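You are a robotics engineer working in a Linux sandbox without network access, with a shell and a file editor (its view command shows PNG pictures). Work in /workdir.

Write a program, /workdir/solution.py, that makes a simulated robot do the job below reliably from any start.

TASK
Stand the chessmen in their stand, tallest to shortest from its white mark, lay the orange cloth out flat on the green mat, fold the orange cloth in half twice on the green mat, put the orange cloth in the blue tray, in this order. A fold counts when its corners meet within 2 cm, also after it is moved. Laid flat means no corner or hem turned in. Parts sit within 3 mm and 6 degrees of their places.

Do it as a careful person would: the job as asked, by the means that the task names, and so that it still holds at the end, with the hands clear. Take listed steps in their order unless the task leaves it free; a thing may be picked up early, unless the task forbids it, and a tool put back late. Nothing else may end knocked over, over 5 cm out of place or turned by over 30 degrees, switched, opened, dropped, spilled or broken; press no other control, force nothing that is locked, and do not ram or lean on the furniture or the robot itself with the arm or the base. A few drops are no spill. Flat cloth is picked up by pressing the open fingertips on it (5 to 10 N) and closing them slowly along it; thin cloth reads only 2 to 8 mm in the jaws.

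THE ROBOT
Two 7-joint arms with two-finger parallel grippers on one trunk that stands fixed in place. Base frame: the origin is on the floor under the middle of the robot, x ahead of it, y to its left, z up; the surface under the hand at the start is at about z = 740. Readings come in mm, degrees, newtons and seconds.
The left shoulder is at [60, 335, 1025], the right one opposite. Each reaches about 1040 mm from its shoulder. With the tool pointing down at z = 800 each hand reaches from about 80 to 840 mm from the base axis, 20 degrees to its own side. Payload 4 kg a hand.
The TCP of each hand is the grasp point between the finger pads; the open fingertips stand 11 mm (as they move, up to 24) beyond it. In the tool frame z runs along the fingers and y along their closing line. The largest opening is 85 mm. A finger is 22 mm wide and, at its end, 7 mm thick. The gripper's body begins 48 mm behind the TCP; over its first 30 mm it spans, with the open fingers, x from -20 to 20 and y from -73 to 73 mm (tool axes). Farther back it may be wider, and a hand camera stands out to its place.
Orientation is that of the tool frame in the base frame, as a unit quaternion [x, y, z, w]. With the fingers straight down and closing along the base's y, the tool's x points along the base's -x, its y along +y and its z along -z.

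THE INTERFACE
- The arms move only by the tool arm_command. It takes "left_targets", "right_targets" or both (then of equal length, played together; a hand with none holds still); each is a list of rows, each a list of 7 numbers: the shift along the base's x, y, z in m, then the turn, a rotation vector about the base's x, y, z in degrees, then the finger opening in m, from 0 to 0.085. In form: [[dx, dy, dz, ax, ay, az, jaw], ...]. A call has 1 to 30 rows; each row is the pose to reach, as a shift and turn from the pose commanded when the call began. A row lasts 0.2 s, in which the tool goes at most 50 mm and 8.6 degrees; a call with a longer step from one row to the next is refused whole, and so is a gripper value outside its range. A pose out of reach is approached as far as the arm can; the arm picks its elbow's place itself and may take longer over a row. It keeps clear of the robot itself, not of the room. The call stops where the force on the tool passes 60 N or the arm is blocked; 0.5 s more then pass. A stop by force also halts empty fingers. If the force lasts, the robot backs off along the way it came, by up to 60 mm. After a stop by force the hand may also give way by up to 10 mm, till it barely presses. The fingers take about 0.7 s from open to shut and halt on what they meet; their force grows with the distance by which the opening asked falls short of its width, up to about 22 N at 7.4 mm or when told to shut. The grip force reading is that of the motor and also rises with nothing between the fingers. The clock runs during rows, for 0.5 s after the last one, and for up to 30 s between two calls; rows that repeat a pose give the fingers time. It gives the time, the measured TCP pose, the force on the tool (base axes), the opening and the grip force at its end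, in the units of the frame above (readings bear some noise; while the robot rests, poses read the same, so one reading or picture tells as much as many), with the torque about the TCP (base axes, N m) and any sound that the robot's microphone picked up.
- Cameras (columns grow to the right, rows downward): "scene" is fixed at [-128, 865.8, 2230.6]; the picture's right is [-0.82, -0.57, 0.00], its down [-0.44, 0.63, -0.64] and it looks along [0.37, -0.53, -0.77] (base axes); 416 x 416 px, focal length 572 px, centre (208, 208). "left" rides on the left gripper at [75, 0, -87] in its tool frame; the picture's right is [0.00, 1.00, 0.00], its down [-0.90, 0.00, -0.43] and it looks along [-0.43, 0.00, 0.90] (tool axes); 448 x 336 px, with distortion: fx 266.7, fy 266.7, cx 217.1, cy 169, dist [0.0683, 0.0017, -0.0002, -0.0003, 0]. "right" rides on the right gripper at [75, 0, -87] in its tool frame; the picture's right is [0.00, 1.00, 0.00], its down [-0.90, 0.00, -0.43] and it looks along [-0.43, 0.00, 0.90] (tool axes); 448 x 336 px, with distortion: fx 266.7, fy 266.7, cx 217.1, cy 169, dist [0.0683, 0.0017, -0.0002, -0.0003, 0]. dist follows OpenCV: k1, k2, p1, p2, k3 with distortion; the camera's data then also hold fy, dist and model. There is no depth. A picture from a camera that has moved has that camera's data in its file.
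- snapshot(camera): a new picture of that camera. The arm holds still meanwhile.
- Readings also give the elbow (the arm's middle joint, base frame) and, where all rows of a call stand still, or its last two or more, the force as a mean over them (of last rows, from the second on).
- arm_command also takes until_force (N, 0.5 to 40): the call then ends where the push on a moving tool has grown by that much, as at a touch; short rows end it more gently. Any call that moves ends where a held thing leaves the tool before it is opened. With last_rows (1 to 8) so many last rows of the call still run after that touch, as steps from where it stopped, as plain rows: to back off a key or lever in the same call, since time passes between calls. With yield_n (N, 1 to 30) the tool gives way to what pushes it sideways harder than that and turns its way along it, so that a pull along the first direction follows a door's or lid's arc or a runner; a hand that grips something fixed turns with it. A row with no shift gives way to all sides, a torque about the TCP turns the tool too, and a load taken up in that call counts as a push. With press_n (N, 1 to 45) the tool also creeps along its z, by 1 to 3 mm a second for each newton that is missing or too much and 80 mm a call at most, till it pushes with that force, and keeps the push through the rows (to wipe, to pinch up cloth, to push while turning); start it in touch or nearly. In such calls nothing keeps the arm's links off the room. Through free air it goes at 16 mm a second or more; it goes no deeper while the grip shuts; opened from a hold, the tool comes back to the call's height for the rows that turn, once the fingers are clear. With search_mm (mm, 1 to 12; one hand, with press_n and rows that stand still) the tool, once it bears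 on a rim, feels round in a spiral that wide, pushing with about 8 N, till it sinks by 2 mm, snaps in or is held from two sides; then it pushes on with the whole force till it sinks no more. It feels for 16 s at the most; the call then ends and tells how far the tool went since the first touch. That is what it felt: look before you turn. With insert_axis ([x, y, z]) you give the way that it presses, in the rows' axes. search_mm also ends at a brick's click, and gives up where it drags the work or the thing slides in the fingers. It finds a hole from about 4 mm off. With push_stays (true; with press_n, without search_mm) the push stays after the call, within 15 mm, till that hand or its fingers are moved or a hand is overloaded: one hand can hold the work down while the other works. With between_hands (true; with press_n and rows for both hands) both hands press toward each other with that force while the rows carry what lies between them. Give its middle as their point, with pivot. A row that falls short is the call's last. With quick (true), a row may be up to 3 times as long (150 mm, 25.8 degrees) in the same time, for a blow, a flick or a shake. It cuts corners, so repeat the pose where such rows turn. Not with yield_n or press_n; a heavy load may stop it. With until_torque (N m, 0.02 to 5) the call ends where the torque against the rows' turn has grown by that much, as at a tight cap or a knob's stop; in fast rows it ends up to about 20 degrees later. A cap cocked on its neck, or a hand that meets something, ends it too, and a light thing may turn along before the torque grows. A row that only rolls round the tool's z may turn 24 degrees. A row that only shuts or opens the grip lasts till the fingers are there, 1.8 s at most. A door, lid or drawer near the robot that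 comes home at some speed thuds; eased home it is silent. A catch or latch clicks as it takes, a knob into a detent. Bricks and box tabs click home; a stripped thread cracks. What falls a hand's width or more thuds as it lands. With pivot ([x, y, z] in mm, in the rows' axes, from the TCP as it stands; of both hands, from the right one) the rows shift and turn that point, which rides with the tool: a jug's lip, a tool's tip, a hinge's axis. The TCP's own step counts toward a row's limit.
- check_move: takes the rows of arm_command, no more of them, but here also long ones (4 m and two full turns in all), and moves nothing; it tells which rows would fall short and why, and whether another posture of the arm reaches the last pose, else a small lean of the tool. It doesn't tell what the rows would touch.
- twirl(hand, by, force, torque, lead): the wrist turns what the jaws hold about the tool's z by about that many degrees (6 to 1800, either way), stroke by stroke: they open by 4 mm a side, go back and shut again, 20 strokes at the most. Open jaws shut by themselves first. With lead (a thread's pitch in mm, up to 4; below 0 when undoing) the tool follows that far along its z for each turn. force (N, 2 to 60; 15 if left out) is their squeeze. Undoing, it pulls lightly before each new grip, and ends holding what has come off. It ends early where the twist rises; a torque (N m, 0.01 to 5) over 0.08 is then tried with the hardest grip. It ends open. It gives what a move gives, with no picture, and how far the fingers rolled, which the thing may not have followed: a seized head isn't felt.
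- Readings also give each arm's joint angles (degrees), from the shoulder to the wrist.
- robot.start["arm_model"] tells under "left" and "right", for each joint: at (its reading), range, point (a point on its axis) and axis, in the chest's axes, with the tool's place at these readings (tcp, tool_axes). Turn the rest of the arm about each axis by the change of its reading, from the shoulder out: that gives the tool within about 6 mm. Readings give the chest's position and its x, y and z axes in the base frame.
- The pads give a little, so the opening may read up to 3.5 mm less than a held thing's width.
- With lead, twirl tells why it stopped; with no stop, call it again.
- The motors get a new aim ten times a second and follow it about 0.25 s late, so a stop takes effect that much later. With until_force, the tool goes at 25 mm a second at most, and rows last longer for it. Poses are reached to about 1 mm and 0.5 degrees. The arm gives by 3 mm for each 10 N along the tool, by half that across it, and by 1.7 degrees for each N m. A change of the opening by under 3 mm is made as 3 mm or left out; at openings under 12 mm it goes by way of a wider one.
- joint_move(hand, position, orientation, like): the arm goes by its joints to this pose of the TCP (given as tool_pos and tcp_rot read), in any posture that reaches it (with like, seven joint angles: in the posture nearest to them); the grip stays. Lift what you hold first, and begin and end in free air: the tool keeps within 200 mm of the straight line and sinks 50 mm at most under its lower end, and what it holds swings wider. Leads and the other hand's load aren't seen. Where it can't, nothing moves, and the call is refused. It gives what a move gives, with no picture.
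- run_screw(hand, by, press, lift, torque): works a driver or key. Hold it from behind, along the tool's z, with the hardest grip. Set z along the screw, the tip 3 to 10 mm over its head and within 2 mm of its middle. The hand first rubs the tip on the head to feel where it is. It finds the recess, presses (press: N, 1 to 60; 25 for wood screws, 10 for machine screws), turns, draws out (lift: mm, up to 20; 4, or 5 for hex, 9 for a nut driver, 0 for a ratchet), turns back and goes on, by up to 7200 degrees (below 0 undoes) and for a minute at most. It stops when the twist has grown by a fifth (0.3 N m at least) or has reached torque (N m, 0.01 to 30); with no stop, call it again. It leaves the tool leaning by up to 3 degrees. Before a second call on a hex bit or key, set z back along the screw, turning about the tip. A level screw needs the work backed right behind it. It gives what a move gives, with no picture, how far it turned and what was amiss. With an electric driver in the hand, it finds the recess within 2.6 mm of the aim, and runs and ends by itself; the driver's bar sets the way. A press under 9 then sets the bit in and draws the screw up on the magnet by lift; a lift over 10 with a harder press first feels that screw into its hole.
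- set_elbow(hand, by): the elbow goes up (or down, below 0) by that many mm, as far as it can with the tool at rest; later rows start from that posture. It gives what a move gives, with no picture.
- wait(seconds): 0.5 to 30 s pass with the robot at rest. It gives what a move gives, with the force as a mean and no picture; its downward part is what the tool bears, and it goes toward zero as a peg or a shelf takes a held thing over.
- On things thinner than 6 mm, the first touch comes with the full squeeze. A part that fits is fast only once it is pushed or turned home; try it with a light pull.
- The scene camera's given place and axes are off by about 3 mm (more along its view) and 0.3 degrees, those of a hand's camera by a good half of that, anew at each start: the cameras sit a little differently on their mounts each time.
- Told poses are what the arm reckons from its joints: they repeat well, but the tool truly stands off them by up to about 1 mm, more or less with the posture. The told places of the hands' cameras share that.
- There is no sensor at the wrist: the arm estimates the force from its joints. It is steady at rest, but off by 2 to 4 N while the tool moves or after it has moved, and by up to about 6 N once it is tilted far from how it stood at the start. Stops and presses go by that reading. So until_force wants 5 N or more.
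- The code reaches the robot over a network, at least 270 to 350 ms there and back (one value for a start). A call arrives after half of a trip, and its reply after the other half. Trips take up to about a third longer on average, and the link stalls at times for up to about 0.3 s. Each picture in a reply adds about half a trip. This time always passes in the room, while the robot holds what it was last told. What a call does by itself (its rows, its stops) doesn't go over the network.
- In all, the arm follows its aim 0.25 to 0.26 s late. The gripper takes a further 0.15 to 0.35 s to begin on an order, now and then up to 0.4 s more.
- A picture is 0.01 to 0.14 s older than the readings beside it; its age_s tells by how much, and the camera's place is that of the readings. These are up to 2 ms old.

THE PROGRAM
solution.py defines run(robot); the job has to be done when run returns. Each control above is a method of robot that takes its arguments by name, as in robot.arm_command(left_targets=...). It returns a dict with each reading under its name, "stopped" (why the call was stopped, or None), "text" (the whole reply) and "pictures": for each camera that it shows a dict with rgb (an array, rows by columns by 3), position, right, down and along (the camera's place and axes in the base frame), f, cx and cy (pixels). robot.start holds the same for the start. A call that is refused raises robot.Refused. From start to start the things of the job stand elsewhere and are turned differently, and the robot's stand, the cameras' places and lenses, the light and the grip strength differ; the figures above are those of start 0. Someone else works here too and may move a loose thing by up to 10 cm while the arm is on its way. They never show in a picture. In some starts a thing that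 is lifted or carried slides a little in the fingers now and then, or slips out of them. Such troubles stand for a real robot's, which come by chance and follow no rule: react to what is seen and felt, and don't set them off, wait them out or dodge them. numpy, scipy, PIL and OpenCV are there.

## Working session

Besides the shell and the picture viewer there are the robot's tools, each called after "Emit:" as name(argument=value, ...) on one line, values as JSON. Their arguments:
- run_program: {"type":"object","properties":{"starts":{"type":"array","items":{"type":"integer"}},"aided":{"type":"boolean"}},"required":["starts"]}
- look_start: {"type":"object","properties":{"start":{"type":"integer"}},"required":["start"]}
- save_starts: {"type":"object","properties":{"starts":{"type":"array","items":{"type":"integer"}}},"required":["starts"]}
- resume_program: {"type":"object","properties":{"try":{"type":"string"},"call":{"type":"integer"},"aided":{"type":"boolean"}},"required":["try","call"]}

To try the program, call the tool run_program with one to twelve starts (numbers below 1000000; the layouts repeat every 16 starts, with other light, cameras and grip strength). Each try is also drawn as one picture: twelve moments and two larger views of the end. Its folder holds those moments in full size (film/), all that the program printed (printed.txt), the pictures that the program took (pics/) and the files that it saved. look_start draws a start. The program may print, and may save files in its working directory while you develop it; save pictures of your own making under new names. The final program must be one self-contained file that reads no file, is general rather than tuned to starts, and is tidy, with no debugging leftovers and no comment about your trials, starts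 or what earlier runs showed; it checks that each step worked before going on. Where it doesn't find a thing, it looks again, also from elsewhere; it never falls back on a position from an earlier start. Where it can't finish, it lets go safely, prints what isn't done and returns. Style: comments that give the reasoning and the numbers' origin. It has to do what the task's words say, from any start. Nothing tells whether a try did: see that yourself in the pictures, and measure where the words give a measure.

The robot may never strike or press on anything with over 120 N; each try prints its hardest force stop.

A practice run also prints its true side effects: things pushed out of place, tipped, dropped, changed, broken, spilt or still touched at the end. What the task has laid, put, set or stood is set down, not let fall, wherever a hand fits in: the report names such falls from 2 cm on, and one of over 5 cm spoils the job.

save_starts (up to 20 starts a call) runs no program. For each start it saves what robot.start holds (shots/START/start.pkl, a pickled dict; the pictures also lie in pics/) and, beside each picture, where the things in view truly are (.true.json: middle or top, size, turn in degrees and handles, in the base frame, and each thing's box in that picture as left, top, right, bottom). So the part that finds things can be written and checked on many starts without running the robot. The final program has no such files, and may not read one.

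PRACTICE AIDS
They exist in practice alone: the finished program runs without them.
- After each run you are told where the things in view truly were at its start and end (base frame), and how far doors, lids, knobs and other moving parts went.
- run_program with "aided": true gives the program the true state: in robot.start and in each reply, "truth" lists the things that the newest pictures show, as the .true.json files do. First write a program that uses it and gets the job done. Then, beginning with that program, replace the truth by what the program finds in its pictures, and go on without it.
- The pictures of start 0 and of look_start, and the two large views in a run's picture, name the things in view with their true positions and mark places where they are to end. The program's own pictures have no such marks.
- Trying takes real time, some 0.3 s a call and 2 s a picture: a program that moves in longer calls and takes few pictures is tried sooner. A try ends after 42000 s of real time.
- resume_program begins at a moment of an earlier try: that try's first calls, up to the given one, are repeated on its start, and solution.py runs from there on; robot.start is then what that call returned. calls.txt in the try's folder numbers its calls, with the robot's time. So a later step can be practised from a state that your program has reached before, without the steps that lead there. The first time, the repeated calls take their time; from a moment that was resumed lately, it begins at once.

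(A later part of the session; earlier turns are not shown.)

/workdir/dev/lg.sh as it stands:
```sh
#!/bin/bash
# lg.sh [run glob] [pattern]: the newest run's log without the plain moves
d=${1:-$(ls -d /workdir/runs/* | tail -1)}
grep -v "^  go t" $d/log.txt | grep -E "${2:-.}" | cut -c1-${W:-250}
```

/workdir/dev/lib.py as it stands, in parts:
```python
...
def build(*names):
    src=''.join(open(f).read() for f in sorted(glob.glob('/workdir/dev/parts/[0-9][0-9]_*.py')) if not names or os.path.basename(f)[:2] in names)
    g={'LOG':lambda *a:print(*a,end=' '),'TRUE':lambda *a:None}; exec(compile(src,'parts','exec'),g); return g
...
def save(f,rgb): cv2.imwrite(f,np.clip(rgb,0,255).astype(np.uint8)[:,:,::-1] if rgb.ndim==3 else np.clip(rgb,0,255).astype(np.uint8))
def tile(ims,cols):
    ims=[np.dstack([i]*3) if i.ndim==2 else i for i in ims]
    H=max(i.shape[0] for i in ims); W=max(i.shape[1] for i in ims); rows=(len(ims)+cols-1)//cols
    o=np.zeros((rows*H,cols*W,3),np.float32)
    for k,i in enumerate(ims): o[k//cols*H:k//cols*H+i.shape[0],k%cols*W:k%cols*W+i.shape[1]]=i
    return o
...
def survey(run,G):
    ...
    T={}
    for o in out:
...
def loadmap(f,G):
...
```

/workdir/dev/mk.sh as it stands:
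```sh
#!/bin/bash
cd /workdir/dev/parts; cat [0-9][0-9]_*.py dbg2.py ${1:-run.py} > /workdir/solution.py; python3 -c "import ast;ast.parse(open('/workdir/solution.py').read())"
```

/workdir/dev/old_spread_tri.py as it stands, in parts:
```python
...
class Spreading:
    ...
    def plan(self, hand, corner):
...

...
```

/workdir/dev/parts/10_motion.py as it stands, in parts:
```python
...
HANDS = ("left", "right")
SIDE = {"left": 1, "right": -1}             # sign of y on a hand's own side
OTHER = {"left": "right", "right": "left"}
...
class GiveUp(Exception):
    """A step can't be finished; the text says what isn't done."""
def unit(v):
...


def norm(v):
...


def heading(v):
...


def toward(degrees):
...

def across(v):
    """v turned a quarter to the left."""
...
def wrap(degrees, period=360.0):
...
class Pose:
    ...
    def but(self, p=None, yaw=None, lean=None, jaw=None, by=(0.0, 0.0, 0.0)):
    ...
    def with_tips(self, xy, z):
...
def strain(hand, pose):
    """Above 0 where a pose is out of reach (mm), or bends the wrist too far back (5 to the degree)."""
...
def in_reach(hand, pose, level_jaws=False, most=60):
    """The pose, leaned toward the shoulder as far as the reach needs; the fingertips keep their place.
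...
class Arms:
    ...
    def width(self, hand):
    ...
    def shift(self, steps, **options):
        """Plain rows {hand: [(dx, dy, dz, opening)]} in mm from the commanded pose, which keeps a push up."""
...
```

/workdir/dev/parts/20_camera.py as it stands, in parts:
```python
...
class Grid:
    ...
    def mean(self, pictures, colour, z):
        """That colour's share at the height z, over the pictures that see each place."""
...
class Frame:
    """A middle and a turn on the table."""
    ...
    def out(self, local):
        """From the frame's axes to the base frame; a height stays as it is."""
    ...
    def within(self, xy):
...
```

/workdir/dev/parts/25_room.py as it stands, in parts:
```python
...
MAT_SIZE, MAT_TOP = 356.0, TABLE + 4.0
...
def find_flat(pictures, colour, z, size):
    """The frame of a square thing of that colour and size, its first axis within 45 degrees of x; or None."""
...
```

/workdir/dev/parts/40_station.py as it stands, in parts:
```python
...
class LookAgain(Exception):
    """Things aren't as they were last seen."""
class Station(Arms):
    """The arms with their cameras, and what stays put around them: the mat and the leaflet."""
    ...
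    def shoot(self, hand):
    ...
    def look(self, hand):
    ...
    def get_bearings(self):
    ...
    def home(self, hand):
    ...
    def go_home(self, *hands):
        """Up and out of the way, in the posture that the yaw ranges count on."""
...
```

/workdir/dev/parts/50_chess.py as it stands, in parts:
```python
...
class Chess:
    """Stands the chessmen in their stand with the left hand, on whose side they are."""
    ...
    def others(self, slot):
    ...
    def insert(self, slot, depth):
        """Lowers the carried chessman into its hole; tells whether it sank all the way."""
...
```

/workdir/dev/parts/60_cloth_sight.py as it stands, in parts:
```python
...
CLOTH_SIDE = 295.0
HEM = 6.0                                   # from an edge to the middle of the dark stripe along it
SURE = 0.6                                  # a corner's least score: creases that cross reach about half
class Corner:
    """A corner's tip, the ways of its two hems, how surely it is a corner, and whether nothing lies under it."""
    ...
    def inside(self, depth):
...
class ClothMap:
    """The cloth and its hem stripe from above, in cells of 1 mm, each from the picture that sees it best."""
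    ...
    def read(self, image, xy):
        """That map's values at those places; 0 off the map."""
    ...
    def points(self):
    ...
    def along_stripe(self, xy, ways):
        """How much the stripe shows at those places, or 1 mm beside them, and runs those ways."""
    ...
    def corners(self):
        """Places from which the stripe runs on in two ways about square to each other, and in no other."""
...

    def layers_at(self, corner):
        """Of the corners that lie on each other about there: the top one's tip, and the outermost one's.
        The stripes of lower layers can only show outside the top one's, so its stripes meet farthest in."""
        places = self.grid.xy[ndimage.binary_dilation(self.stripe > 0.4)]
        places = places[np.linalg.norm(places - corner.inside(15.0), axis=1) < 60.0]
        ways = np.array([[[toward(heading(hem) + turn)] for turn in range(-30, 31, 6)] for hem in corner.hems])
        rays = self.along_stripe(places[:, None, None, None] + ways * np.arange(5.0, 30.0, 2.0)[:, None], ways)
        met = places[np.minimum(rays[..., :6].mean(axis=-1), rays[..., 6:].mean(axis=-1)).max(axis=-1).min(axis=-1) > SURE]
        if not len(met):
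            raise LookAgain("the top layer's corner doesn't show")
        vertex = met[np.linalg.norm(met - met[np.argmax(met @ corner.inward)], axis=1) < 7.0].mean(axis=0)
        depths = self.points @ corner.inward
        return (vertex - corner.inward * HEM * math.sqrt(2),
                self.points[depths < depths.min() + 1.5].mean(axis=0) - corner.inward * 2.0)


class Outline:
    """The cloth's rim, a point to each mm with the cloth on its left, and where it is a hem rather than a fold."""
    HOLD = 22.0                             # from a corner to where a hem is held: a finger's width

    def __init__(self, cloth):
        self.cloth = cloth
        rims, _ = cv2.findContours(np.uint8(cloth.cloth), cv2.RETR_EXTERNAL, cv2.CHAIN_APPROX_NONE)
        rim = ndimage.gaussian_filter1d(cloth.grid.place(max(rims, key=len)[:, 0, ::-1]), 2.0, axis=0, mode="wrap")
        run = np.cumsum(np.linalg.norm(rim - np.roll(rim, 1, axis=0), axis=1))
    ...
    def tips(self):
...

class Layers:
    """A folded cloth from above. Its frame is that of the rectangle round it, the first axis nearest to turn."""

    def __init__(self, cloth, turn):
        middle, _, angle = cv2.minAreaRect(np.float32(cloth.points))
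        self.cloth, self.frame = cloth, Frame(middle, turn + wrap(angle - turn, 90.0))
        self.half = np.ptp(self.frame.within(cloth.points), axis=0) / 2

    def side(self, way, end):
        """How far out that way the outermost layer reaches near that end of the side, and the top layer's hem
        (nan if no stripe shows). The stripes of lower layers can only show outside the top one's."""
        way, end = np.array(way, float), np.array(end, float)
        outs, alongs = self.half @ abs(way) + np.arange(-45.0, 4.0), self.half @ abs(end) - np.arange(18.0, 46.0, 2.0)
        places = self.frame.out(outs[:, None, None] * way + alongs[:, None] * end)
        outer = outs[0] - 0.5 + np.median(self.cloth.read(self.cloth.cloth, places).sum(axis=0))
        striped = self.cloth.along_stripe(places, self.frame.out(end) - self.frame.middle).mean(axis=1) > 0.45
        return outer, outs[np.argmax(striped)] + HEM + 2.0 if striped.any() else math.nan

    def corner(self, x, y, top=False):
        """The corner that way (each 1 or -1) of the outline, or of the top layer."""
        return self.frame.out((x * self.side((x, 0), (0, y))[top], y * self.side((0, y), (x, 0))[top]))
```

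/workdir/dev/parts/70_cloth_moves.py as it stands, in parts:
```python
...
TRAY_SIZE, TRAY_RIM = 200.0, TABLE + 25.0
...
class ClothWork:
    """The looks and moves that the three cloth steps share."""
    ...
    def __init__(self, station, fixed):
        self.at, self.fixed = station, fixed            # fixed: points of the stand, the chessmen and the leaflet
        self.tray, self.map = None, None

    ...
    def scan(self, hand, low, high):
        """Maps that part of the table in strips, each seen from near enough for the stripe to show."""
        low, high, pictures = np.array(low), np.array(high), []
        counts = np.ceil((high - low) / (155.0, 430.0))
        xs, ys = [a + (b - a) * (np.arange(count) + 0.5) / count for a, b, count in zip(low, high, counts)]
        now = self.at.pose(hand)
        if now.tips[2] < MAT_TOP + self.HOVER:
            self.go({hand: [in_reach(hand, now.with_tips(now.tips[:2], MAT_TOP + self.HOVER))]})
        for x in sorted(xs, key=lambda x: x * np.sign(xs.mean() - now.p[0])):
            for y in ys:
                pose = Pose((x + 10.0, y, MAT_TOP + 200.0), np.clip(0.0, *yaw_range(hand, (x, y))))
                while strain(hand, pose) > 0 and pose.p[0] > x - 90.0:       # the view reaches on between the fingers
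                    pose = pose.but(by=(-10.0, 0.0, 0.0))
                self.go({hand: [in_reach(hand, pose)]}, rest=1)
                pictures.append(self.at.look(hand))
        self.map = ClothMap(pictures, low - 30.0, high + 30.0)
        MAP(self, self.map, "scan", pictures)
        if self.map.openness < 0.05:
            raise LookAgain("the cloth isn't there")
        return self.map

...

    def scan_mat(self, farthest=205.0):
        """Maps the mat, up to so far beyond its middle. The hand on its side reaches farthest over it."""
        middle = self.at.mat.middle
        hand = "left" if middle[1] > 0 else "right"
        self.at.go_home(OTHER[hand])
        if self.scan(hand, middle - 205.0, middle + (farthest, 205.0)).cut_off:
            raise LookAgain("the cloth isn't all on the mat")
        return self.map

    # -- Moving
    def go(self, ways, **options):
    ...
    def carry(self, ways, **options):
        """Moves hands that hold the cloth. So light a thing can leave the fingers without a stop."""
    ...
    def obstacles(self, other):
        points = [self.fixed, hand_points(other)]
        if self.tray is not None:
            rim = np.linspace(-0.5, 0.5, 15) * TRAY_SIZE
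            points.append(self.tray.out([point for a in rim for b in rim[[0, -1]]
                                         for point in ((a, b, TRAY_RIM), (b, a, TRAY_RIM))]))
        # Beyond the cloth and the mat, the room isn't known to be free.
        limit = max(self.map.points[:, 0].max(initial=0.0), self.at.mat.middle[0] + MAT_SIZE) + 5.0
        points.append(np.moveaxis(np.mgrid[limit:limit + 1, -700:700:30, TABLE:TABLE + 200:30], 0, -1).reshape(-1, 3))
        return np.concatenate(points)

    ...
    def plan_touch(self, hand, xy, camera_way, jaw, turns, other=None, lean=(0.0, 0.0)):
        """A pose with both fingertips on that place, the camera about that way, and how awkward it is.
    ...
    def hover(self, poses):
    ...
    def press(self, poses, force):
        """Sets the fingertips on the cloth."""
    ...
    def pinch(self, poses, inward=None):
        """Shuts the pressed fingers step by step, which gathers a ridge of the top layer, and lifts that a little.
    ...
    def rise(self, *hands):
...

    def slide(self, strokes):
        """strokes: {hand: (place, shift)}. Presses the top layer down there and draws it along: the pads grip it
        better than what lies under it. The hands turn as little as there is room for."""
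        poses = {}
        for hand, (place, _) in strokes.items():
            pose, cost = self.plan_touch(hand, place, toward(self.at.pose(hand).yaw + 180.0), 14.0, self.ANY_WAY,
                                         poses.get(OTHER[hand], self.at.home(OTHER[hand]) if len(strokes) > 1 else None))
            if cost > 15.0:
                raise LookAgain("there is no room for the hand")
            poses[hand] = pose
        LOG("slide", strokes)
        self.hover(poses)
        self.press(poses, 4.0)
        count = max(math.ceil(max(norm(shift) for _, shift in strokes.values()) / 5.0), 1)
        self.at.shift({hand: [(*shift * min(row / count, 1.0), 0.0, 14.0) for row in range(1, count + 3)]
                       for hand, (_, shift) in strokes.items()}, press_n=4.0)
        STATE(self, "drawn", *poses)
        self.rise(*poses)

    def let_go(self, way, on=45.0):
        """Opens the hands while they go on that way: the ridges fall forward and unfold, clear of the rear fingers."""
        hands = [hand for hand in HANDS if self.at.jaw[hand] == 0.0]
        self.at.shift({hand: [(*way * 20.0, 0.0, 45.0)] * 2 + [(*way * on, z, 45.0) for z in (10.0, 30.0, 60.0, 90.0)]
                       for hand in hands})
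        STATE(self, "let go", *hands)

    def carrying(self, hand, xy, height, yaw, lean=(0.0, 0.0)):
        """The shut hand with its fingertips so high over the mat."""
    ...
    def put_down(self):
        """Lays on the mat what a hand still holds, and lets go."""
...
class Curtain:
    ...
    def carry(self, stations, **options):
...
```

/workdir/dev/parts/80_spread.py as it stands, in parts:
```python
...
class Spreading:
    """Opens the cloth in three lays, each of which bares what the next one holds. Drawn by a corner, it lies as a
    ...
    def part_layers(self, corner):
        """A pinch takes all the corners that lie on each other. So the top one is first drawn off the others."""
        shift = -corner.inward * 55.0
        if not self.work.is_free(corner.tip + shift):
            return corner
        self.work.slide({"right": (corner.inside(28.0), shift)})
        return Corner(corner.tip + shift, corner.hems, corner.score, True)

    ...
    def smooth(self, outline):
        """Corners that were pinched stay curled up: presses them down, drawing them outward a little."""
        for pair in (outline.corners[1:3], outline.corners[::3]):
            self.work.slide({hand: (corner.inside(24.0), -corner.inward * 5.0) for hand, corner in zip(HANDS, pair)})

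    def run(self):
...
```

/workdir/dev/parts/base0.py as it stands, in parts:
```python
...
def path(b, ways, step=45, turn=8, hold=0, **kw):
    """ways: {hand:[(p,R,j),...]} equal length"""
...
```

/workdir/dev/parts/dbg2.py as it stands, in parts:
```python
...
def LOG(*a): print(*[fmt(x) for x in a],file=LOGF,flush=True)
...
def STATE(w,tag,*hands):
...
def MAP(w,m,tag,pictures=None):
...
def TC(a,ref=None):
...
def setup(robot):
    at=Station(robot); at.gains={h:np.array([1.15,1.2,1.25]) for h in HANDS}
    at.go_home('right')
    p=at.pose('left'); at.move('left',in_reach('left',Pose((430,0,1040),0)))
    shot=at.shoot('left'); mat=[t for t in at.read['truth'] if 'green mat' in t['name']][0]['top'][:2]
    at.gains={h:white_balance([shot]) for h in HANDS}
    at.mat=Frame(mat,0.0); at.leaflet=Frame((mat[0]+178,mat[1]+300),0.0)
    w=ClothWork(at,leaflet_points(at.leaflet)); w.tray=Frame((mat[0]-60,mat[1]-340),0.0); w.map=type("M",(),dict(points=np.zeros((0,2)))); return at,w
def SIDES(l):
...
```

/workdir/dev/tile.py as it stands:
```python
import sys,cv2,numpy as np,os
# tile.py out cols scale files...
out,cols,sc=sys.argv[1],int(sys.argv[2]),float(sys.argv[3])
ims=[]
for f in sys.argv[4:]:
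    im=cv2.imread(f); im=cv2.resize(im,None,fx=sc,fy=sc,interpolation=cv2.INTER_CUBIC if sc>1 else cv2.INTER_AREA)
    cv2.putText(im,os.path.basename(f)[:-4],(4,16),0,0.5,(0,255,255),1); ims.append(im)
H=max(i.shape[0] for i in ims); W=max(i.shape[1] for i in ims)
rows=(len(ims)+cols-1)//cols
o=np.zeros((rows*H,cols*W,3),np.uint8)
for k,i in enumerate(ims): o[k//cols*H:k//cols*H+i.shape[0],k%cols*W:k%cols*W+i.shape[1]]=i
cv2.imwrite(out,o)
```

```bash
cd /workdir && python3 - <<'EOF'
f='dev/parts/60_cloth_sight.py'; s=open(f).read()
a=s.index('    def layers_at'); b=s.index('class Outline')
s=s[:a]+'''    def outermost(self, inward):
        """The tip that sticks out most against that way; the map rounds it off by 2 mm."""
        depths = self.points @ inward
        return self.points[depths < depths.min() + 1.5].mean(axis=0) - inward * 2.0

    def top_corner(self, corner, within):
        """The top one's tip, of the corners that lie on each other about there.
        The stripes of lower layers can only show outside the top one's, so its stripes meet farthest in."""
        places = self.grid.xy[ndimage.binary_dilation(self.stripe > 0.4)]
        places = places[np.linalg.norm(places - corner.inside(15.0), axis=1) < within]
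        ways = np.array([[[toward(heading(hem) + turn)] for turn in range(-30, 31, 6)] for hem in corner.hems])
        rays = self.along_stripe(places[:, None, None, None] + ways * np.arange(5.0, 30.0, 2.0)[:, None], ways)
        arms = np.minimum(rays[..., :6].mean(axis=-1), rays[..., 6:].mean(axis=-1)).max(axis=-1)
        met = places[arms.min(axis=-1) > SURE]
        if not len(met):
            raise LookAgain("the top layer's corner doesn't show")
        vertex = met[np.linalg.norm(met - met[np.argmax(met @ corner.inward)], axis=1) < 7.0].mean(axis=0)
        return vertex - corner.inward * HEM * math.sqrt(2)


'''+s[b:]
s=s[:s.index('class Layers')]+'''class Folded:
    """A folded cloth from above. Its frame is that of the rectangle round it, the first axis nearest to turn."""

    def __init__(self, cloth, turn):
        middle, _, angle = cv2.minAreaRect(np.float32(cloth.points))
        self.cloth, self.frame = cloth, Frame(middle, turn + wrap(angle - turn, 90.0))
        self.size = np.ptp(self.frame.within(cloth.points), axis=0)

    def corner(self, x, y):
        """The outline's corner that way (each 1 or -1)."""
        hems = [-x * toward(self.frame.turn), -y * across(toward(self.frame.turn))]
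        return Corner(self.cloth.outermost(unit(sum(hems))), hems, 1.0, True)

    def is_plain(self, size):
        """Whether it is a full rectangle of about that size, with no hem lying across it."""
        inner = (self.cloth.stripe > 0.5) & (ndimage.distance_transform_edt(self.cloth.cloth) > 32.0)
        LOG("plain", self.size, self.cloth.cloth.sum() / self.size.prod(), inner.sum())
        return abs(self.size - 6.0 - size).max() < 20.0 and self.cloth.cloth.sum() > 0.88 * self.size.prod() and inner.sum() < 60
'''
open(f,'w').write(s)
f='dev/parts/70_cloth_moves.py'; s=open(f).read()
s=s.replace("low - 30.0, high + 30.0","low - 40.0, high + 40.0")
s=s.replace("""        limit = max(self.map.points[:, 0].max(initial=0.0), self.at.mat.middle[0] + MAT_SIZE) + 5.0
""","""        limit = max(self.farthest, self.at.mat.middle[0] + MAT_SIZE) + 5.0
""")
s=s.replace("self.tray, self.map = None, None","self.tray, self.farthest = None, 0.0            # farthest: the largest x at which cloth has lain")
s=s.replace("""        self.map = ClothMap(pictures, low - 40.0, high + 40.0)
        MAP(self, self.map, "scan", pictures)
        if self.map.openness < 0.05:
            raise LookAgain("the cloth isn't there")
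        return self.map
""","""        cloth = ClothMap(pictures, low - 40.0, high + 40.0)
        MAP(self, cloth, "scan", pictures)
        if cloth.openness < 0.05:
            raise LookAgain("the cloth isn't there")
        self.farthest = max(self.farthest, cloth.points[:, 0].max())
        return cloth
""")
s=s.replace('''    def scan_mat(self, farthest=205.0):
        """Maps the mat, up to so far beyond its middle. The hand on its side reaches farthest over it."""''','''    def scan_mat(self):
        """Maps the mat. The hand on its side reaches farthest over it."""''')
s=s.replace('''        if self.scan(hand, middle - 205.0, middle + (farthest, 205.0)).cut_off:
            raise LookAgain("the cloth isn't all on the mat")
        return self.map
''','''        cloth = self.scan(hand, middle - 205.0, middle + 205.0)
        if cloth.cut_off:
            raise LookAgain("the cloth isn't all on the mat")
        return cloth
''')
a=s.index('    def slide('); b=s.index('    def let_go')
s=s[:a]+'''    def slide(self, hand, place, shift=np.zeros(2)):
        """Presses the top layer down there and draws it along: the pads grip it better than what lies under it.
        The hand turns as little as there is room for."""
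        pose, cost = self.plan_touch(hand, place, toward(self.at.pose(hand).yaw + 180.0), 14.0, self.ANY_WAY)
        LOG("slide", hand, place, shift, cost)
        if cost > 15.0:
            raise LookAgain("there is no room for the hand")
        self.hover({hand: pose})
        self.press({hand: pose}, 4.0)
        count = max(math.ceil(norm(shift) / 5.0), 1)
        self.at.shift({hand: [(*shift * min(row / count, 1.0), 0.0, 14.0) for row in range(1, count + 3)]}, press_n=4.0)
        STATE(self, "drawn", hand)
        self.rise(hand)

'''+s[b:]
open(f,'w').write(s)
f='dev/parts/80_spread.py'; s=open(f).read()
s=s.replace('self.work.slide({"right": (corner.inside(28.0), shift)})','self.work.slide("right", corner.inside(28.0), shift)')
s=s.replace('''        for pair in (outline.corners[1:3], outline.corners[::3]):
            self.work.slide({hand: (corner.inside(24.0), -corner.inward * 5.0) for hand, corner in zip(HANDS, pair)})
''','''        for hand, corners in zip(HANDS, (outline.corners[:2], outline.corners[2:])):
            self.at.go_home(OTHER[hand])
            for corner in corners:
                self.work.slide(hand, corner.inside(24.0), -corner.inward * 5.0)
''')
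open(f,'w').write(s)
EOF
cat > dev/parts/85_fold.py <<'EOF'


# ---- Steps 3 and 4: the folds, and the way into the tray

class Folding:
    """Folds the far hem onto the near one, then the right edge onto the left one, so that all four corners lie at
    the near left. A pinch takes the top layer only: each corner is set right while it lies on top."""
    GATHERED = 47.0                         # from an edge to the inner finger; the outer one just stands on the edge
    UNFOLDS = 57.0                          # how far beyond the fingertips that edge comes to lie, at the most
    MET = 12.0                              # of the 20 mm allowed, the rest is for heights and for what a look misses

    def __init__(self, work):
        self.work, self.at = work, work.at

    def look_at(self, middle, turn):
        self.at.go_home("left")
        cloth = self.work.scan("right", middle - (77.0, 170.0), middle + (77.0, 170.0))
        if cloth.cut_off:
            raise LookAgain("the cloth isn't where it was folded")
        return Folded(cloth, turn)

    def align(self, frame, goals, within=60.0):
        """Draws the top layer's corners onto those goals, the corners under them. Gives the last look."""
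        for left in range(4, -1, -1):
            folded = self.look_at(frame.middle, frame.turn)
            tops = [folded.cloth.top_corner(goal, within) for goal in goals]
            for goal, top in zip(goals, tops):
                outer = folded.cloth.outermost(goal.inward)
                if norm(outer - top) > 9.0:                 # a lower corner sticks out: that is where they are now
                    goal.tip = outer + goal.inward * 2.0
            gap, goal, top = max(((norm(goal.tip - top), goal, top) for goal, top in zip(goals, tops)), key=lambda item: item[0])
            LOG("ALIGN", tops, [goal.tip for goal in goals], gap)
            if gap < (5.0 if left > 1 else 8.0 if left else self.MET):
                return folded
            if left:
                self.work.slide("right", top + goal.inward * 32.0, goal.tip - top)
        raise LookAgain("the corners don't meet")

    def plan_edge(self, hand, place, way, camera_way, lean=0.0, other=None, gathered=GATHERED):
        """The pose to gather an edge from at that place; the hand leans toward its camera."""
        work = self.work
        return work.plan_touch(hand, place + way * (gathered - work.SWEEP_JAW / 2), camera_way, work.SWEEP_JAW,
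                               {0: 0.0}, other, camera_way * lean)

    def turn_over(self, poses, holds, goals, under):
        """Carries an edge over in an arc, its points holds onto goals. under: the height of what lies there."""
        work, way = self.work, unit(sum(goals.values()) - sum(holds.values()))
        if None in poses.values():
            raise LookAgain("there is no room to fold")
        work.hover(poses)
        work.pinch(poses, way)
        self.T("PINCHED")  # DEBUG
        ways = {}
        for hand, pose in poses.items():
            start, end = self.at.pose(hand).tips[:2], goals[hand] - way * self.UNFOLDS
            top = norm(goals[hand] - holds[hand]) / 2 - self.GATHERED
            ways[hand] = [in_reach(hand, pose.but(jaw=0.0).with_tips(start + (end - start) * part, MAT_TOP + under + height))
                          for part, height in ((0.3, top), (0.6, top), (0.93, 25.0), (1.0, 5.0))]
        work.carry(ways, step=25.0, rest=1)
        self.T("OVER")  # DEBUG
        work.let_go(way)
        self.T("LET GO")  # DEBUG

    def T(self, tag):  # DEBUG
        hand = min(HANDS, key=lambda hand: self.at.pose(hand).p[2])  # DEBUG
        self.at.shoot(hand); LOG(tag, self.at.width("left"), self.at.width("right"), TC(self.at))  # DEBUG

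    def once(self, flat):
        far, near = dict(zip(HANDS, flat.tips[::3])), dict(zip(HANDS, flat.tips[1:3]))
        way = unit(sum(near.values()) - sum(far.values()))
        holds, goals = ({hand: ends[hand] + unit(ends[OTHER[hand]] - ends[hand]) * Outline.HOLD for hand in HANDS}
                        for ends in (far, near))
        poses = {hand: self.plan_edge(hand, holds[hand], way, across(way) * SIDE[hand], 0.0, self.at.home(OTHER[hand]))[0]
                 for hand in HANDS}
        self.turn_over(poses, holds, goals, 2.0)
        for hand in HANDS:                  # the pinched corners are still curled
            self.work.slide(hand, goals[hand] - way * 25.0)
        half = self.align(Frame(sum(near.values()) / 2 - way * CLOTH_SIDE / 4, heading(-way)), flat.corners[1:3])
        if not half.is_plain((CLOTH_SIDE / 2, CLOTH_SIDE)):
            raise LookAgain("the first fold isn't neat")
        return half

    def turn_side(self, half, stack):
        """Both hands take the right edge: one at the top layer's corner, one at the crease. They stand so near to
        each other that their cameras point apart, and one leans away."""
        work, plans = self.work, []
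        u = toward(half.frame.turn)
        way = across(u)
        holds = [half.cloth.top_corner(half.corner(-1, -1), 40.0) + u * 22.0, half.corner(1, -1).tip - u * 22.0 + way * 3.0]
        goals = [stack.tip + u * 22.0, stack.tip + u * (22.0 + (holds[1] - holds[0]) @ u)]
        for hands in (HANDS, HANDS[::-1]):
            poses, cost = {}, 0.0
            for hand, hold, goal, camera_way, lean in zip(hands, holds, goals, (-u, u), (0.0, 12.0)):
                poses[hand], awkward = self.plan_edge(hand, hold, way, camera_way, lean, poses.get(hands[0]) or self.at.home(hands[1]))
                cost += awkward + (poses[hand] is not None and max(strain(hand, poses[hand].with_tips(goal, MAT_TOP + 60.0)) + 50.0, 0.0) / 10.0)
            plans.append((cost, poses, dict(zip(hands, holds)), dict(zip(hands, goals))))
        LOG("fold 2", [plan[0] for plan in plans], holds, goals)
        cost, poses, holds, goals = min(plans, key=lambda plan: plan[0])
        if cost > 30.0:
            raise LookAgain("there is no room for the second fold")
        # The hands turn while they are still apart, each on its own side.
        self.at.go_home(*HANDS)
        work.go({hand: [in_reach(hand, pose.but(by=(0.0, 150.0 * SIDE[hand], 170.0)))] for hand, pose in poses.items()})
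        self.turn_over(poses, holds, goals, 5.0)
        work.go({hand: [in_reach(hand, self.at.pose(hand).but(by=(0.0, 120.0 * SIDE[hand], 80.0)))] for hand in HANDS})
        self.at.go_home("left")

    def turn_corner(self, stray, stack):
        way = unit(stack.tip - stray.tip)
        hold, goal = stray.inside(11.0), stack.inside(11.0)
        pose, cost = min((self.plan_edge("right", hold, way, across(way) * side) for side in (1, -1)), key=lambda plan: plan[1])
        LOG("stray", stray.tip, stray.inward, way, cost)
        self.turn_over({"right": pose}, {"right": hold}, {"right": goal}, 9.0)

    def twice(self, half):
        """The lower layer's corner isn't held. Where it stays behind as a flap, it is turned over by itself."""
        def stray_in(folded):
            return next((corner for corner in folded.cloth.corners() if corner.score > 0.4 and norm(corner.tip - stack.tip) > 60.0
                         and corner.inward @ unit(stack.tip - corner.tip) > 0.5), None)

        stack = half.corner(-1, 1)
        stack.tip = (stack.tip + half.cloth.top_corner(stack, 40.0)) / 2
        frame = Frame(half.frame.out((0.0, CLOTH_SIDE / 4)), half.frame.turn)
        self.turn_side(half, stack)
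        for _ in range(3):
            self.work.slide("right", stack.inside(32.0))
            if stray_in(self.look_at(frame.middle, frame.turn)) is None:
                break
            stray = stray_in(self.align(frame, [stack], 40.0))
            if stray is not None:
                self.turn_corner(stray, stack)
        packet = self.align(frame, [stack])
        if not packet.is_plain(CLOTH_SIDE / 2):
            raise LookAgain("the second fold isn't neat")
        return packet

    def find_tray(self):
        for turn in range(3):
            near = [(*self.work.tray.middle + (-40.0, 0.0), 0.0)] if self.work.tray and not turn else None
            tray = find_flat(self.at.survey("right", turn, near), blue, TRAY_RIM - 5.0, TRAY_SIZE)
            if tray is not None:
                self.work.tray = tray
                return tray
        raise GiveUp("the blue tray isn't in view")

    def pack(self, packet):
        """Draws the cloth by its last crease over the table and the tray's rim. Lifted, it would hang open."""
        work, tray = self.work, self.find_tray()
        inward = across(toward(packet.frame.turn))
        crease = (packet.corner(-1, -1).tip + packet.corner(1, -1).tip) / 2
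        pose, cost = self.plan_edge("right", crease, inward, across(inward), gathered=33.0)
        LOG("tray", tray.middle, tray.turn, cost)
        work.hover({"right": pose})
        work.pinch({"right": pose}, inward)
        self.T("PINCHED3")  # DEBUG
        yaw = pose.yaw + tray.turn - packet.frame.turn
        work.carry({"right": [work.carrying("right", tray.out((0.0, y)), 46.0, yaw) for y in (170.0, 50.0)]}, step=20.0)
        self.T("OVER3")  # DEBUG
        work.carry({"right": [work.carrying("right", tray.out((0.0, y)), height, yaw)
                              for y, height in ((0.0, 38.0), (-52.0, 20.0), (-66.0, 6.0))]}, step=15.0)
        self.T("DOWN3")  # DEBUG
        self.at.shift({"right": [(0.0, 0.0, z, 26.0) for z in (0.0, 0.0, 0.0, 10.0, 30.0, 60.0, 90.0)]})
        # The hold was on the top layer, which has thus come ahead of the others.
        packet = self.align(tray, [self.look_at(tray.middle, tray.turn).corner(-1, 1)])
        LOG("IN TRAY", np.abs(tray.within(packet.cloth.points)).max(axis=0))
        if not packet.is_plain(CLOTH_SIDE / 2) or np.abs(tray.within(packet.cloth.points)).max() > TRAY_SIZE / 2:
            raise LookAgain("the cloth doesn't lie folded in the tray")
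EOF
cat > dev/parts/run.py <<'EOF'
def run(robot):
    at=Station(robot)
    at.get_bearings()
    chess=Chess(at)
    try: chess.run(); print('chess',at.read['clock'])
    except GiveUp as e: print(e)
    w=ClothWork(at,chess.obstacles())
    class Stop(Exception): pass
    old=w.scan
    def scan(*a):
        m=old(*a)
        if at.read['clock']>LIMIT: raise Stop
        return m
    w.scan=scan
    f=Folding(w)
    try:
        for _ in range(4):
            flat=Spreading(w).run(); print('flat',at.read['clock']); LOG('FLAT')
            try:
                f.pack(f.twice(f.once(flat))); print('DONE',at.read['clock']); break
            except LookAgain as why:
                print(why,at.read['clock']); LOG('FOLD FAILED',why); w.put_down()
                if ONCE: break
    except Stop: print('time')
    at.go_home(*HANDS)
LIMIT,ONCE=1000,True
EOF
cat > dev/parts/e6.py <<'EOF'
def run(robot):
    at,w=setup(robot); f=Folding(w)
    flat=Outline(w.scan_mat())
    f.pack(f.twice(f.once(flat)))
EOF
sed -i 's/ w.map=type("M",(),dict(points=np.zeros((0,2))));//; /^def SIDES/,$d' dev/parts/dbg2.py; bash dev/mk.sh e6.py; python3 dev/undef.py u
```

```text
unused Chess
unused Spreading
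unused get_bearings
```

Emit:
resume_program(try="035_start2", call=126, aided=true)

```text
start 2: the program crashed; ended at 401 s after 73 calls; force stops 0; side effects: none; picture: runs/055_start2/film.png
truly, at the start (base frame, mm): walnut display stand middle [564.0, 392.0, 750.0], turned -107.0 degrees; brass king middle [429.0, 331.0, 780.0], turned -112.0 degrees; brass queen middle [379.0, 227.0, 775.0], turned -27.0 degrees; brass bishop middle [470.0, 264.0, 770.0], turned 26.0 degrees; brass rook middle [381.0, 334.0, 765.0], turned -32.0 degrees; brass pawn middle [333.0, 231.0, 761.0], turned 56.0 degrees; brass pawn middle [425.0, 479.0, 761.0], turned -101.0 degrees; orange cloth middle [726.0, -320.0, 758.0], its own corners [[649.0, -272.0, 743.0], [640.0, -360.0, 753.0], [825.0, -323.0, 743.0], [736.0, -219.0, 743.0]], 32% lying open; green mat top [512.0, 20.0, 744.0], turned 90.0 degrees; blue tray top [431.0, -339.0, 744.0], turned 94.0 degrees; blue tray middle [431.0, -339.0, 752.0], turned -86.0 degrees; chessmen leaflet middle [786.0, 320.0, 873.0], turned -90.0 degrees
truly, at the end (base frame, mm): walnut display stand middle [564.0, 392.0, 750.0], turned -107.0 degrees; brass king middle [429.0, 331.0, 780.0], turned -112.0 degrees; brass queen middle [379.0, 227.0, 775.0], turned -27.0 degrees; brass bishop middle [470.0, 264.0, 770.0], turned 26.0 degrees; brass rook middle [381.0, 334.0, 765.0], turned -32.0 degrees; brass pawn middle [333.0, 231.0, 761.0], turned 56.0 degrees; brass pawn middle [425.0, 479.0, 761.0], turned -101.0 degrees; orange cloth middle [429.0, 125.0, 753.0], its own corners [[369.0, 196.0, 745.0], [363.0, 173.0, 745.0], [394.0, 77.0, 773.0], [387.0, 208.0, 743.0]], 22% lying open; green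 mat top [512.0, 20.0, 744.0], turned 90.0 degrees; blue tray top [431.0, -339.0, 744.0], turned 94.0 degrees; chessmen leaflet middle [786.0, 320.0, 873.0], turned -90.0 degrees
Traceback (most recent call last):
  File "solution.py", line 1987, in run
    f.pack(f.twice(f.once(flat)))
           ~~~~~~~^^^^^^^^^^^^^^
  File "solution.py", line 1893, in twice
    stray = stray_in(self.align(frame, [stack], 40.0))
                     ~~~~~~~~~~^^^^^^^^^^^^^^^^^^^^^^
  File "solution.py", line 1790, in align
    tops = [folded.cloth.top_corner(goal, within) for goal in goals]
            ~~~~~~~~~~~~~~~~~~~~~~~^^^^^^^^^^^^^^
  File "solution.py", line 1252, in top_corner
    raise LookAgain("the top layer's corner doesn't show")
<run_path>.LookAgain: the top layer's corner doesn't show
```

```bash
cd /workdir && W=220 dev/lg.sh "" "^[A-Za-z]" | grep -v "^slide" | sed -E 's/^(MAP [0-9]+ scan t[0-9]+).*\|/\1/'; d=$(ls -d runs/* | tail -1); python3 dev/tile.py dev/v.png 5 0.7 $d/map_*.jpg
```

```text
MAP 1 scan t268 [[[656 160 749] [362 165 745] [362 -128 745] [656 -133 746]] 749.00 0.99]
PINCHED 2.70 2.70 [[[590 161 769] [362 165 745] [362 -128 745] [588 -133 769]] top 786.00 max 374.01 pairs 228.04]
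OVER 2.70 2.70 [[[420 165 751] [362 165 745] [362 -128 745] [419 -127 751]] top 768.00 max 298.69 pairs 58.00]
LET GO 45.30 45.30 [[[363 164 748] [362 165 745] [362 -128 745] [367 -127 755]] top 758.00 max 293.00 pairs 5.10]
MAP 2 scan t318 [[[363 164 748] [362 165 745] [362 -128 745] [366 -127 753]] 758.00 0.51]
ALIGN [[363.2 164.1] [364.4 -130.6]] [[362.3 163.1] [361.9 -129.3]] 2.79
plain [148.2 304. ] 0.97 0
fold 2 [4.46 1.20] [[386.3 -129.7] [484.8 -131.2]] [[384. 163.9] [482.5 164.2]]
PINCHED 2.40 2.70 [[[358 163 748] [362 165 745] [385 -119 745] [368 -63 781]] top 797.00 max 284.93 pairs 58.52]
OVER 2.40 2.70 [[[360 165 748] [362 165 745] [464 -2 750] [368 106 762]] top 794.00 max 196.74 pairs 144.50]
LET GO 44.70 45.30 [[[360 167 747] [362 165 745] [453 9 745] [373 165 759]] top 781.00 max 183.34 pairs 175.32]
MAP 3 scan t370 [[[360 167 747] [362 165 745] [452 9 745] [372 167 753]] 781.00 0.24]
MAP 4 scan t372 [[[360 167 747] [362 165 745] [452 9 745] [372 167 753]] 781.00 0.24]
ALIGN [[360.3 122.3]] [[361.6 163.4]] 41.15
MAP 5 scan t385 [[[366 189 745] [362 171 745] [434 30 758] [381 201 745]] 777.00 0.24]
ALIGN [[368.6 120.2]] [[369.3 188. ]] 67.77
MAP 6 scan t400 [[[369 196 745] [363 173 745] [394 77 773] [387 208 743]] 783.00 0.22]
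```

View /workdir/dev/v.png

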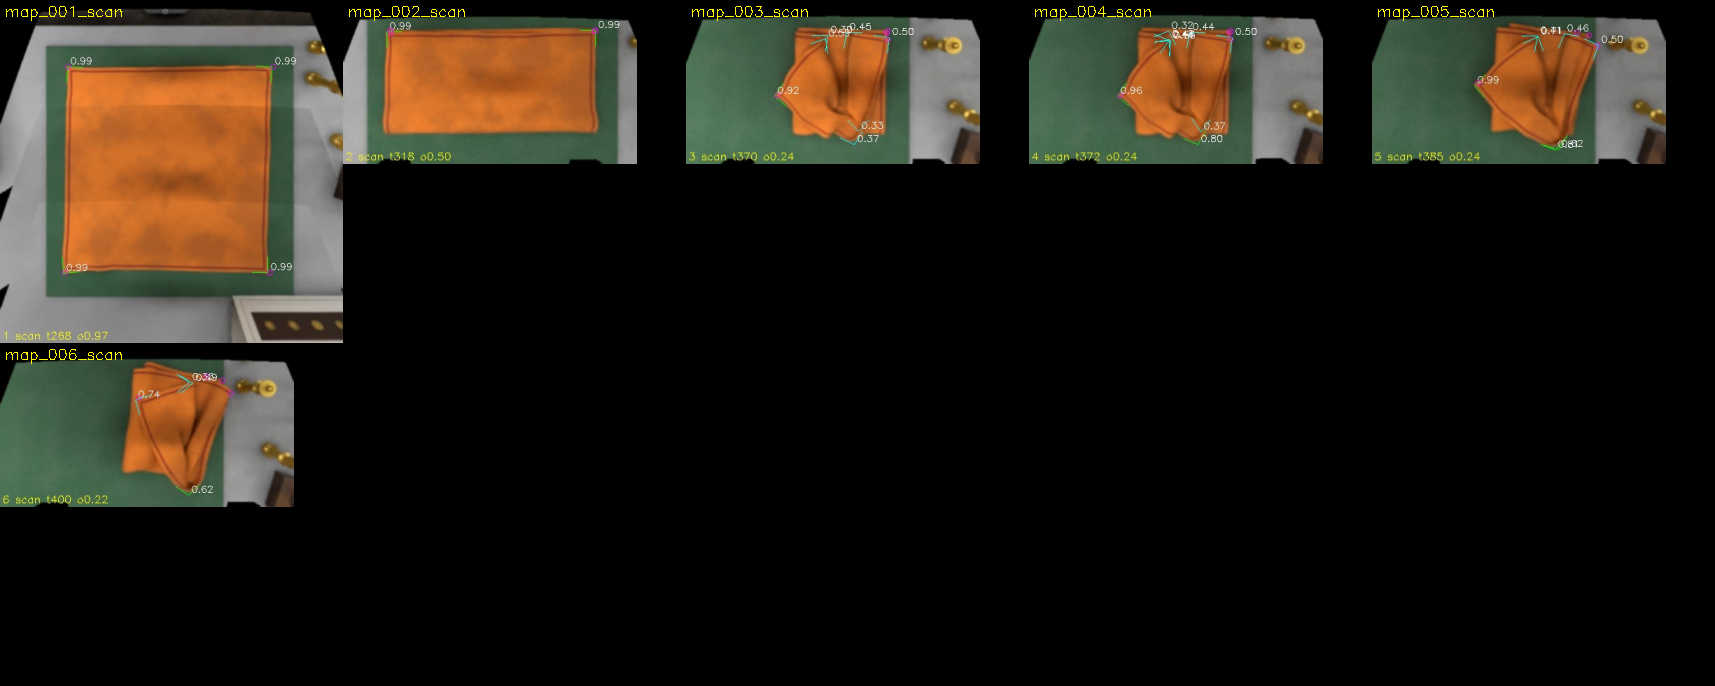

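```bash
cd /workdir && grep -n "snapshot" runs/055_start2/calls.txt | tail -8 | cut -c1-80; python3 - <<'EOF'
f='dev/parts/85_fold.py'; s=open(f).read()
s=s.replace("stray_in(self.align(frame, [stack], 40.0))","stray_in(self.align(frame, [stack], 26.0))")
s=s.replace('''        self.turn_side(half, stack)
        for _ in range(3):''','''        self.turn_side(half, stack)
        return self.finish(frame, stack)

    def finish(self, frame, stack):
        def stray_in(folded):
            return next((corner for corner in folded.cloth.corners() if corner.score > 0.4 and norm(corner.tip - stack.tip) > 60.0
                         and corner.inward @ unit(stack.tip - corner.tip) > 0.5), None)

        for _ in range(3):''')
a=s.index("        def stray_in"); b=s.index("        stack = half.corner(-1, 1)")
s=s[:a]+s[b:]
open(f,'w').write(s)
EOF
cat > dev/parts/e8.py <<'EOF'
def run(robot):
    at,w=setup(robot); f=Folding(w)
    f.pack(f.finish(Frame((436,91),0.0),Corner(np.array([362.0,164.0]),[toward(0),toward(-90)],1,True)))
EOF
bash dev/mk.sh e8.py; python3 dev/tile.py dev/v.png 1 2.0 runs/055_start2/map_004_scan.jpg
```

```text
159:159 318.5 s snapshot
168:168 341.2 s snapshot
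170:170 345.3 s snapshot
172:172 348.0 s snapshot
182:182 370.1 s snapshot
184:184 372.2 s snapshot
191:191 385.3 s snapshot
199:199 400.3 s snapshot
```

View /workdir/dev/v.png

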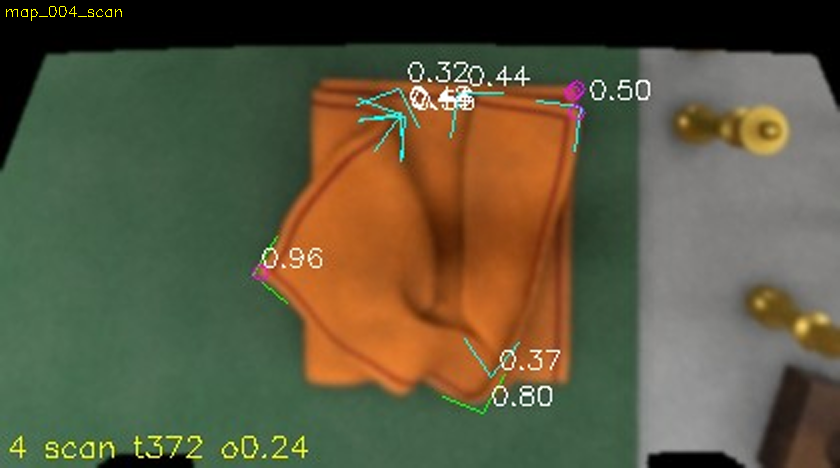

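Emit:
resume_program(try="055_start2", call=182, aided=true)

```text
start 2: the program crashed; ended at 483 s after 66 calls; force stops 0; side effects: none; picture: runs/056_start2/film.png
truly, at the start (base frame, mm): walnut display stand middle [564.0, 392.0, 750.0], turned -107.0 degrees; brass king middle [429.0, 331.0, 780.0], turned -112.0 degrees; brass queen middle [379.0, 227.0, 775.0], turned -27.0 degrees; brass bishop middle [470.0, 264.0, 770.0], turned 26.0 degrees; brass rook middle [381.0, 334.0, 765.0], turned -32.0 degrees; brass pawn middle [333.0, 231.0, 761.0], turned 56.0 degrees; brass pawn middle [425.0, 479.0, 761.0], turned -101.0 degrees; orange cloth middle [726.0, -320.0, 758.0], its own corners [[649.0, -272.0, 743.0], [640.0, -360.0, 753.0], [825.0, -323.0, 743.0], [736.0, -219.0, 743.0]], 32% lying open; green mat top [512.0, 20.0, 744.0], turned 90.0 degrees; blue tray top [431.0, -339.0, 744.0], turned 94.0 degrees; blue tray middle [431.0, -339.0, 752.0], turned -86.0 degrees; chessmen leaflet middle [786.0, 320.0, 873.0], turned -90.0 degrees
truly, at the end (base frame, mm): walnut display stand middle [564.0, 392.0, 750.0], turned -107.0 degrees; brass king middle [429.0, 331.0, 780.0], turned -112.0 degrees; brass queen middle [379.0, 227.0, 775.0], turned -27.0 degrees; brass bishop middle [470.0, 264.0, 770.0], turned 26.0 degrees; brass rook middle [381.0, 334.0, 765.0], turned -32.0 degrees; brass pawn middle [333.0, 231.0, 761.0], turned 56.0 degrees; brass pawn middle [425.0, 479.0, 761.0], turned -101.0 degrees; orange cloth middle [422.0, 103.0, 750.0], its own corners [[352.0, 162.0, 745.0], [353.0, 138.0, 745.0], [342.0, 157.0, 748.0], [350.0, 161.0, 747.0]], 25% lying open; green mat top [512.0, 20.0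, 744.0], turned 90.0 degrees; blue tray top [431.0, -339.0, 744.0], turned 94.0 degrees; chessmen leaflet middle [786.0, 320.0, 873.0], turned -90.0 degrees
Traceback (most recent call last):
  File "solution.py", line 1989, in run
    f.pack(f.finish(Frame((436,91),0.0),Corner(np.array([362.0,164.0]),[toward(0),toward(-90)],1,True)))
           ~~~~~~~~^^^^^^^^^^^^^^^^^^^^^^^^^^^^^^^^^^^^^^^^^^^^^^^^^^^^^^^^^^^^^^^^^^^^^^^^^^^^^^^^^^^^
  File "solution.py", line 1899, in finish
    packet = self.align(frame, [stack])
  File "solution.py", line 1789, in align
    folded = self.look_at(frame.middle, frame.turn)
  File "solution.py", line 1783, in look_at
    raise LookAgain("the cloth isn't where it was folded")
<run_path>.LookAgain: the cloth isn't where it was folded
```

```bash
cd /workdir && cat > dev/fl.sh <<'EOF'
#!/bin/bash
# fold log and maps of a run
cd /workdir; d=${1:-$(ls -d runs/* | tail -1)}
W=${W:-260} dev/lg.sh $d "^[A-Za-z]" | sed -n "${FROM:-1},\$p" | grep -v "^slide" | sed -E 's/^(MAP [0-9]+ scan t[0-9]+).*\|/\1/' | cut -c1-170
python3 dev/tile.py dev/v.png ${C:-4} ${S:-0.8} $(ls $d/map_*.jpg | tail -${N:-12})
EOF
chmod +x dev/fl.sh; dev/fl.sh
```

```text
MAP 1 scan t394 [[[360 167 747] [362 165 745] [452 9 745] [372 167 753]] 781.00 0.24]
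MAP 2 scan t397 [[[360 167 747] [362 165 745] [452 9 745] [372 167 753]] 781.00 0.24]
ALIGN [[370.1 167.6]] [[361.6 163.4]] 9.48
MAP 3 scan t409 [[[360 167 747] [362 165 745] [453 9 745] [363 164 749]] 782.00 0.24]
ALIGN [[361.2 163.8]] [[361.6 163.4]] 0.49
stray [453.5 5.6] [-0.2 1. ] [-0.5 0.9] 0.00
PINCHED 84.90 2.40 [[[360 170 747] [362 165 745] [413 62 758] [363 169 748]] top 789.00 max 120.30 pairs 114.93]
OVER 84.90 2.40 [[[360 170 747] [362 165 745] [398 85 750] [360 166 750]] top 793.00 max 93.11 pairs 87.73]
LET GO 84.90 45.60 [[[361 173 746] [362 165 745] [361 177 749] [366 178 747]] top 775.00 max 13.60 pairs 8.06 [[-1 8 1] [0 0 0] [-1 12 4] [4 13 2]]]
MAP 4 scan t439 [[[361 173 746] [362 165 745] [362 188 745] [365 178 747]] 771.00 0.27]
MAP 5 scan t441 [[[361 173 746] [362 165 745] [362 188 745] [365 178 747]] 771.00 0.27]
ALIGN [[362.2 188.7]] [[361.6 163.4]] 25.25
MAP 6 scan t454 [[[359 162 747] [361 158 745] [356 162 749] [362 163 748]] 771.00 0.24]
ALIGN [[362.4 103.7]] [[356.6 160.4]] 57.00
MAP 7 scan t469 [[[365 189 745] [361 164 745] [364 198 746] [368 194 745]] 778.00 0.24]
ALIGN [[364.9 196.8]] [[356.6 160.4]] 37.35
MAP 8 scan t482 [[[352 162 745] [353 138 745] [342 157 748] [350 161 747]] 777.00 0.25]
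```

View /workdir/dev/v.png

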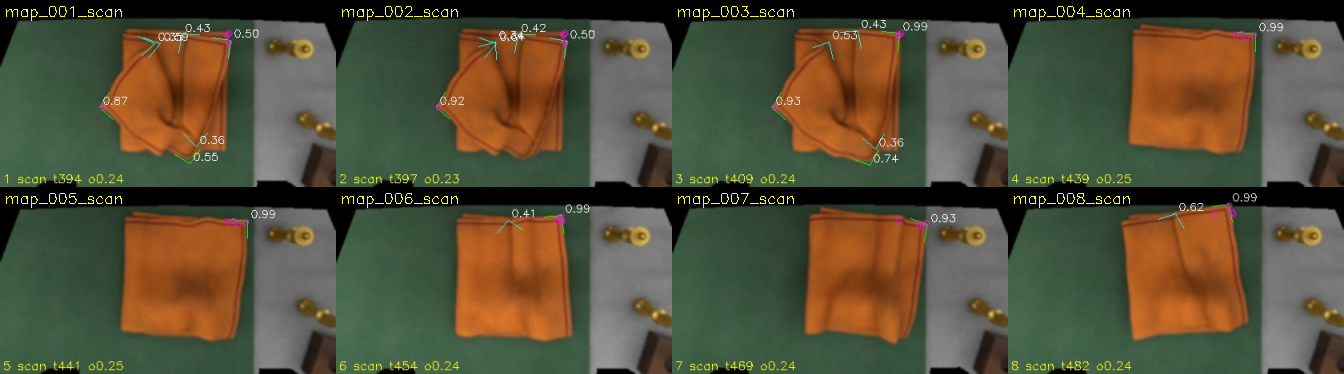

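```bash
cd /workdir && cat > dev/o4.py <<'EOF'
import sys,glob,time; sys.path.insert(0,'dev'); from lib import *
G=build(); rows=[]
for a in sys.argv[1:]:
    run,n=a.split(':'); m,d=loadmap(glob.glob(f'runs/{run}*/map_%03d_scan.pkl'%int(n))[0],G)
    c=np.argwhere(m.cloth); sl=np.s_[max(c[:,0].min()-5,0):c[:,0].min()+115,c[:,1].max()-130:c[:,1].max()+8]
    rgb=m.rgb; disc=cv2.getStructuringElement(cv2.MORPH_ELLIPSE,(9,9))
    r,g,b=[np.log(rgb[...,k]+10) for k in range(3)]
    dip=lambda x:cv2.morphologyEx(x,cv2.MORPH_BLACKHAT,disc)
    ims=[rgb*1.2,m.stripe*255,dip(g)*400,dip(g-r)*600,dip(g-b)*500]
    rows.append([cv2.resize(np.float32(i[sl]),None,fx=2,fy=2) for i in ims])
save('dev/v.png',tile([r[k] for k in range(5) for r in rows],len(rows)))
EOF
python3 dev/o4.py 056:6 056:8 055:4 052:2 051:2
```

```text
(no output)
```

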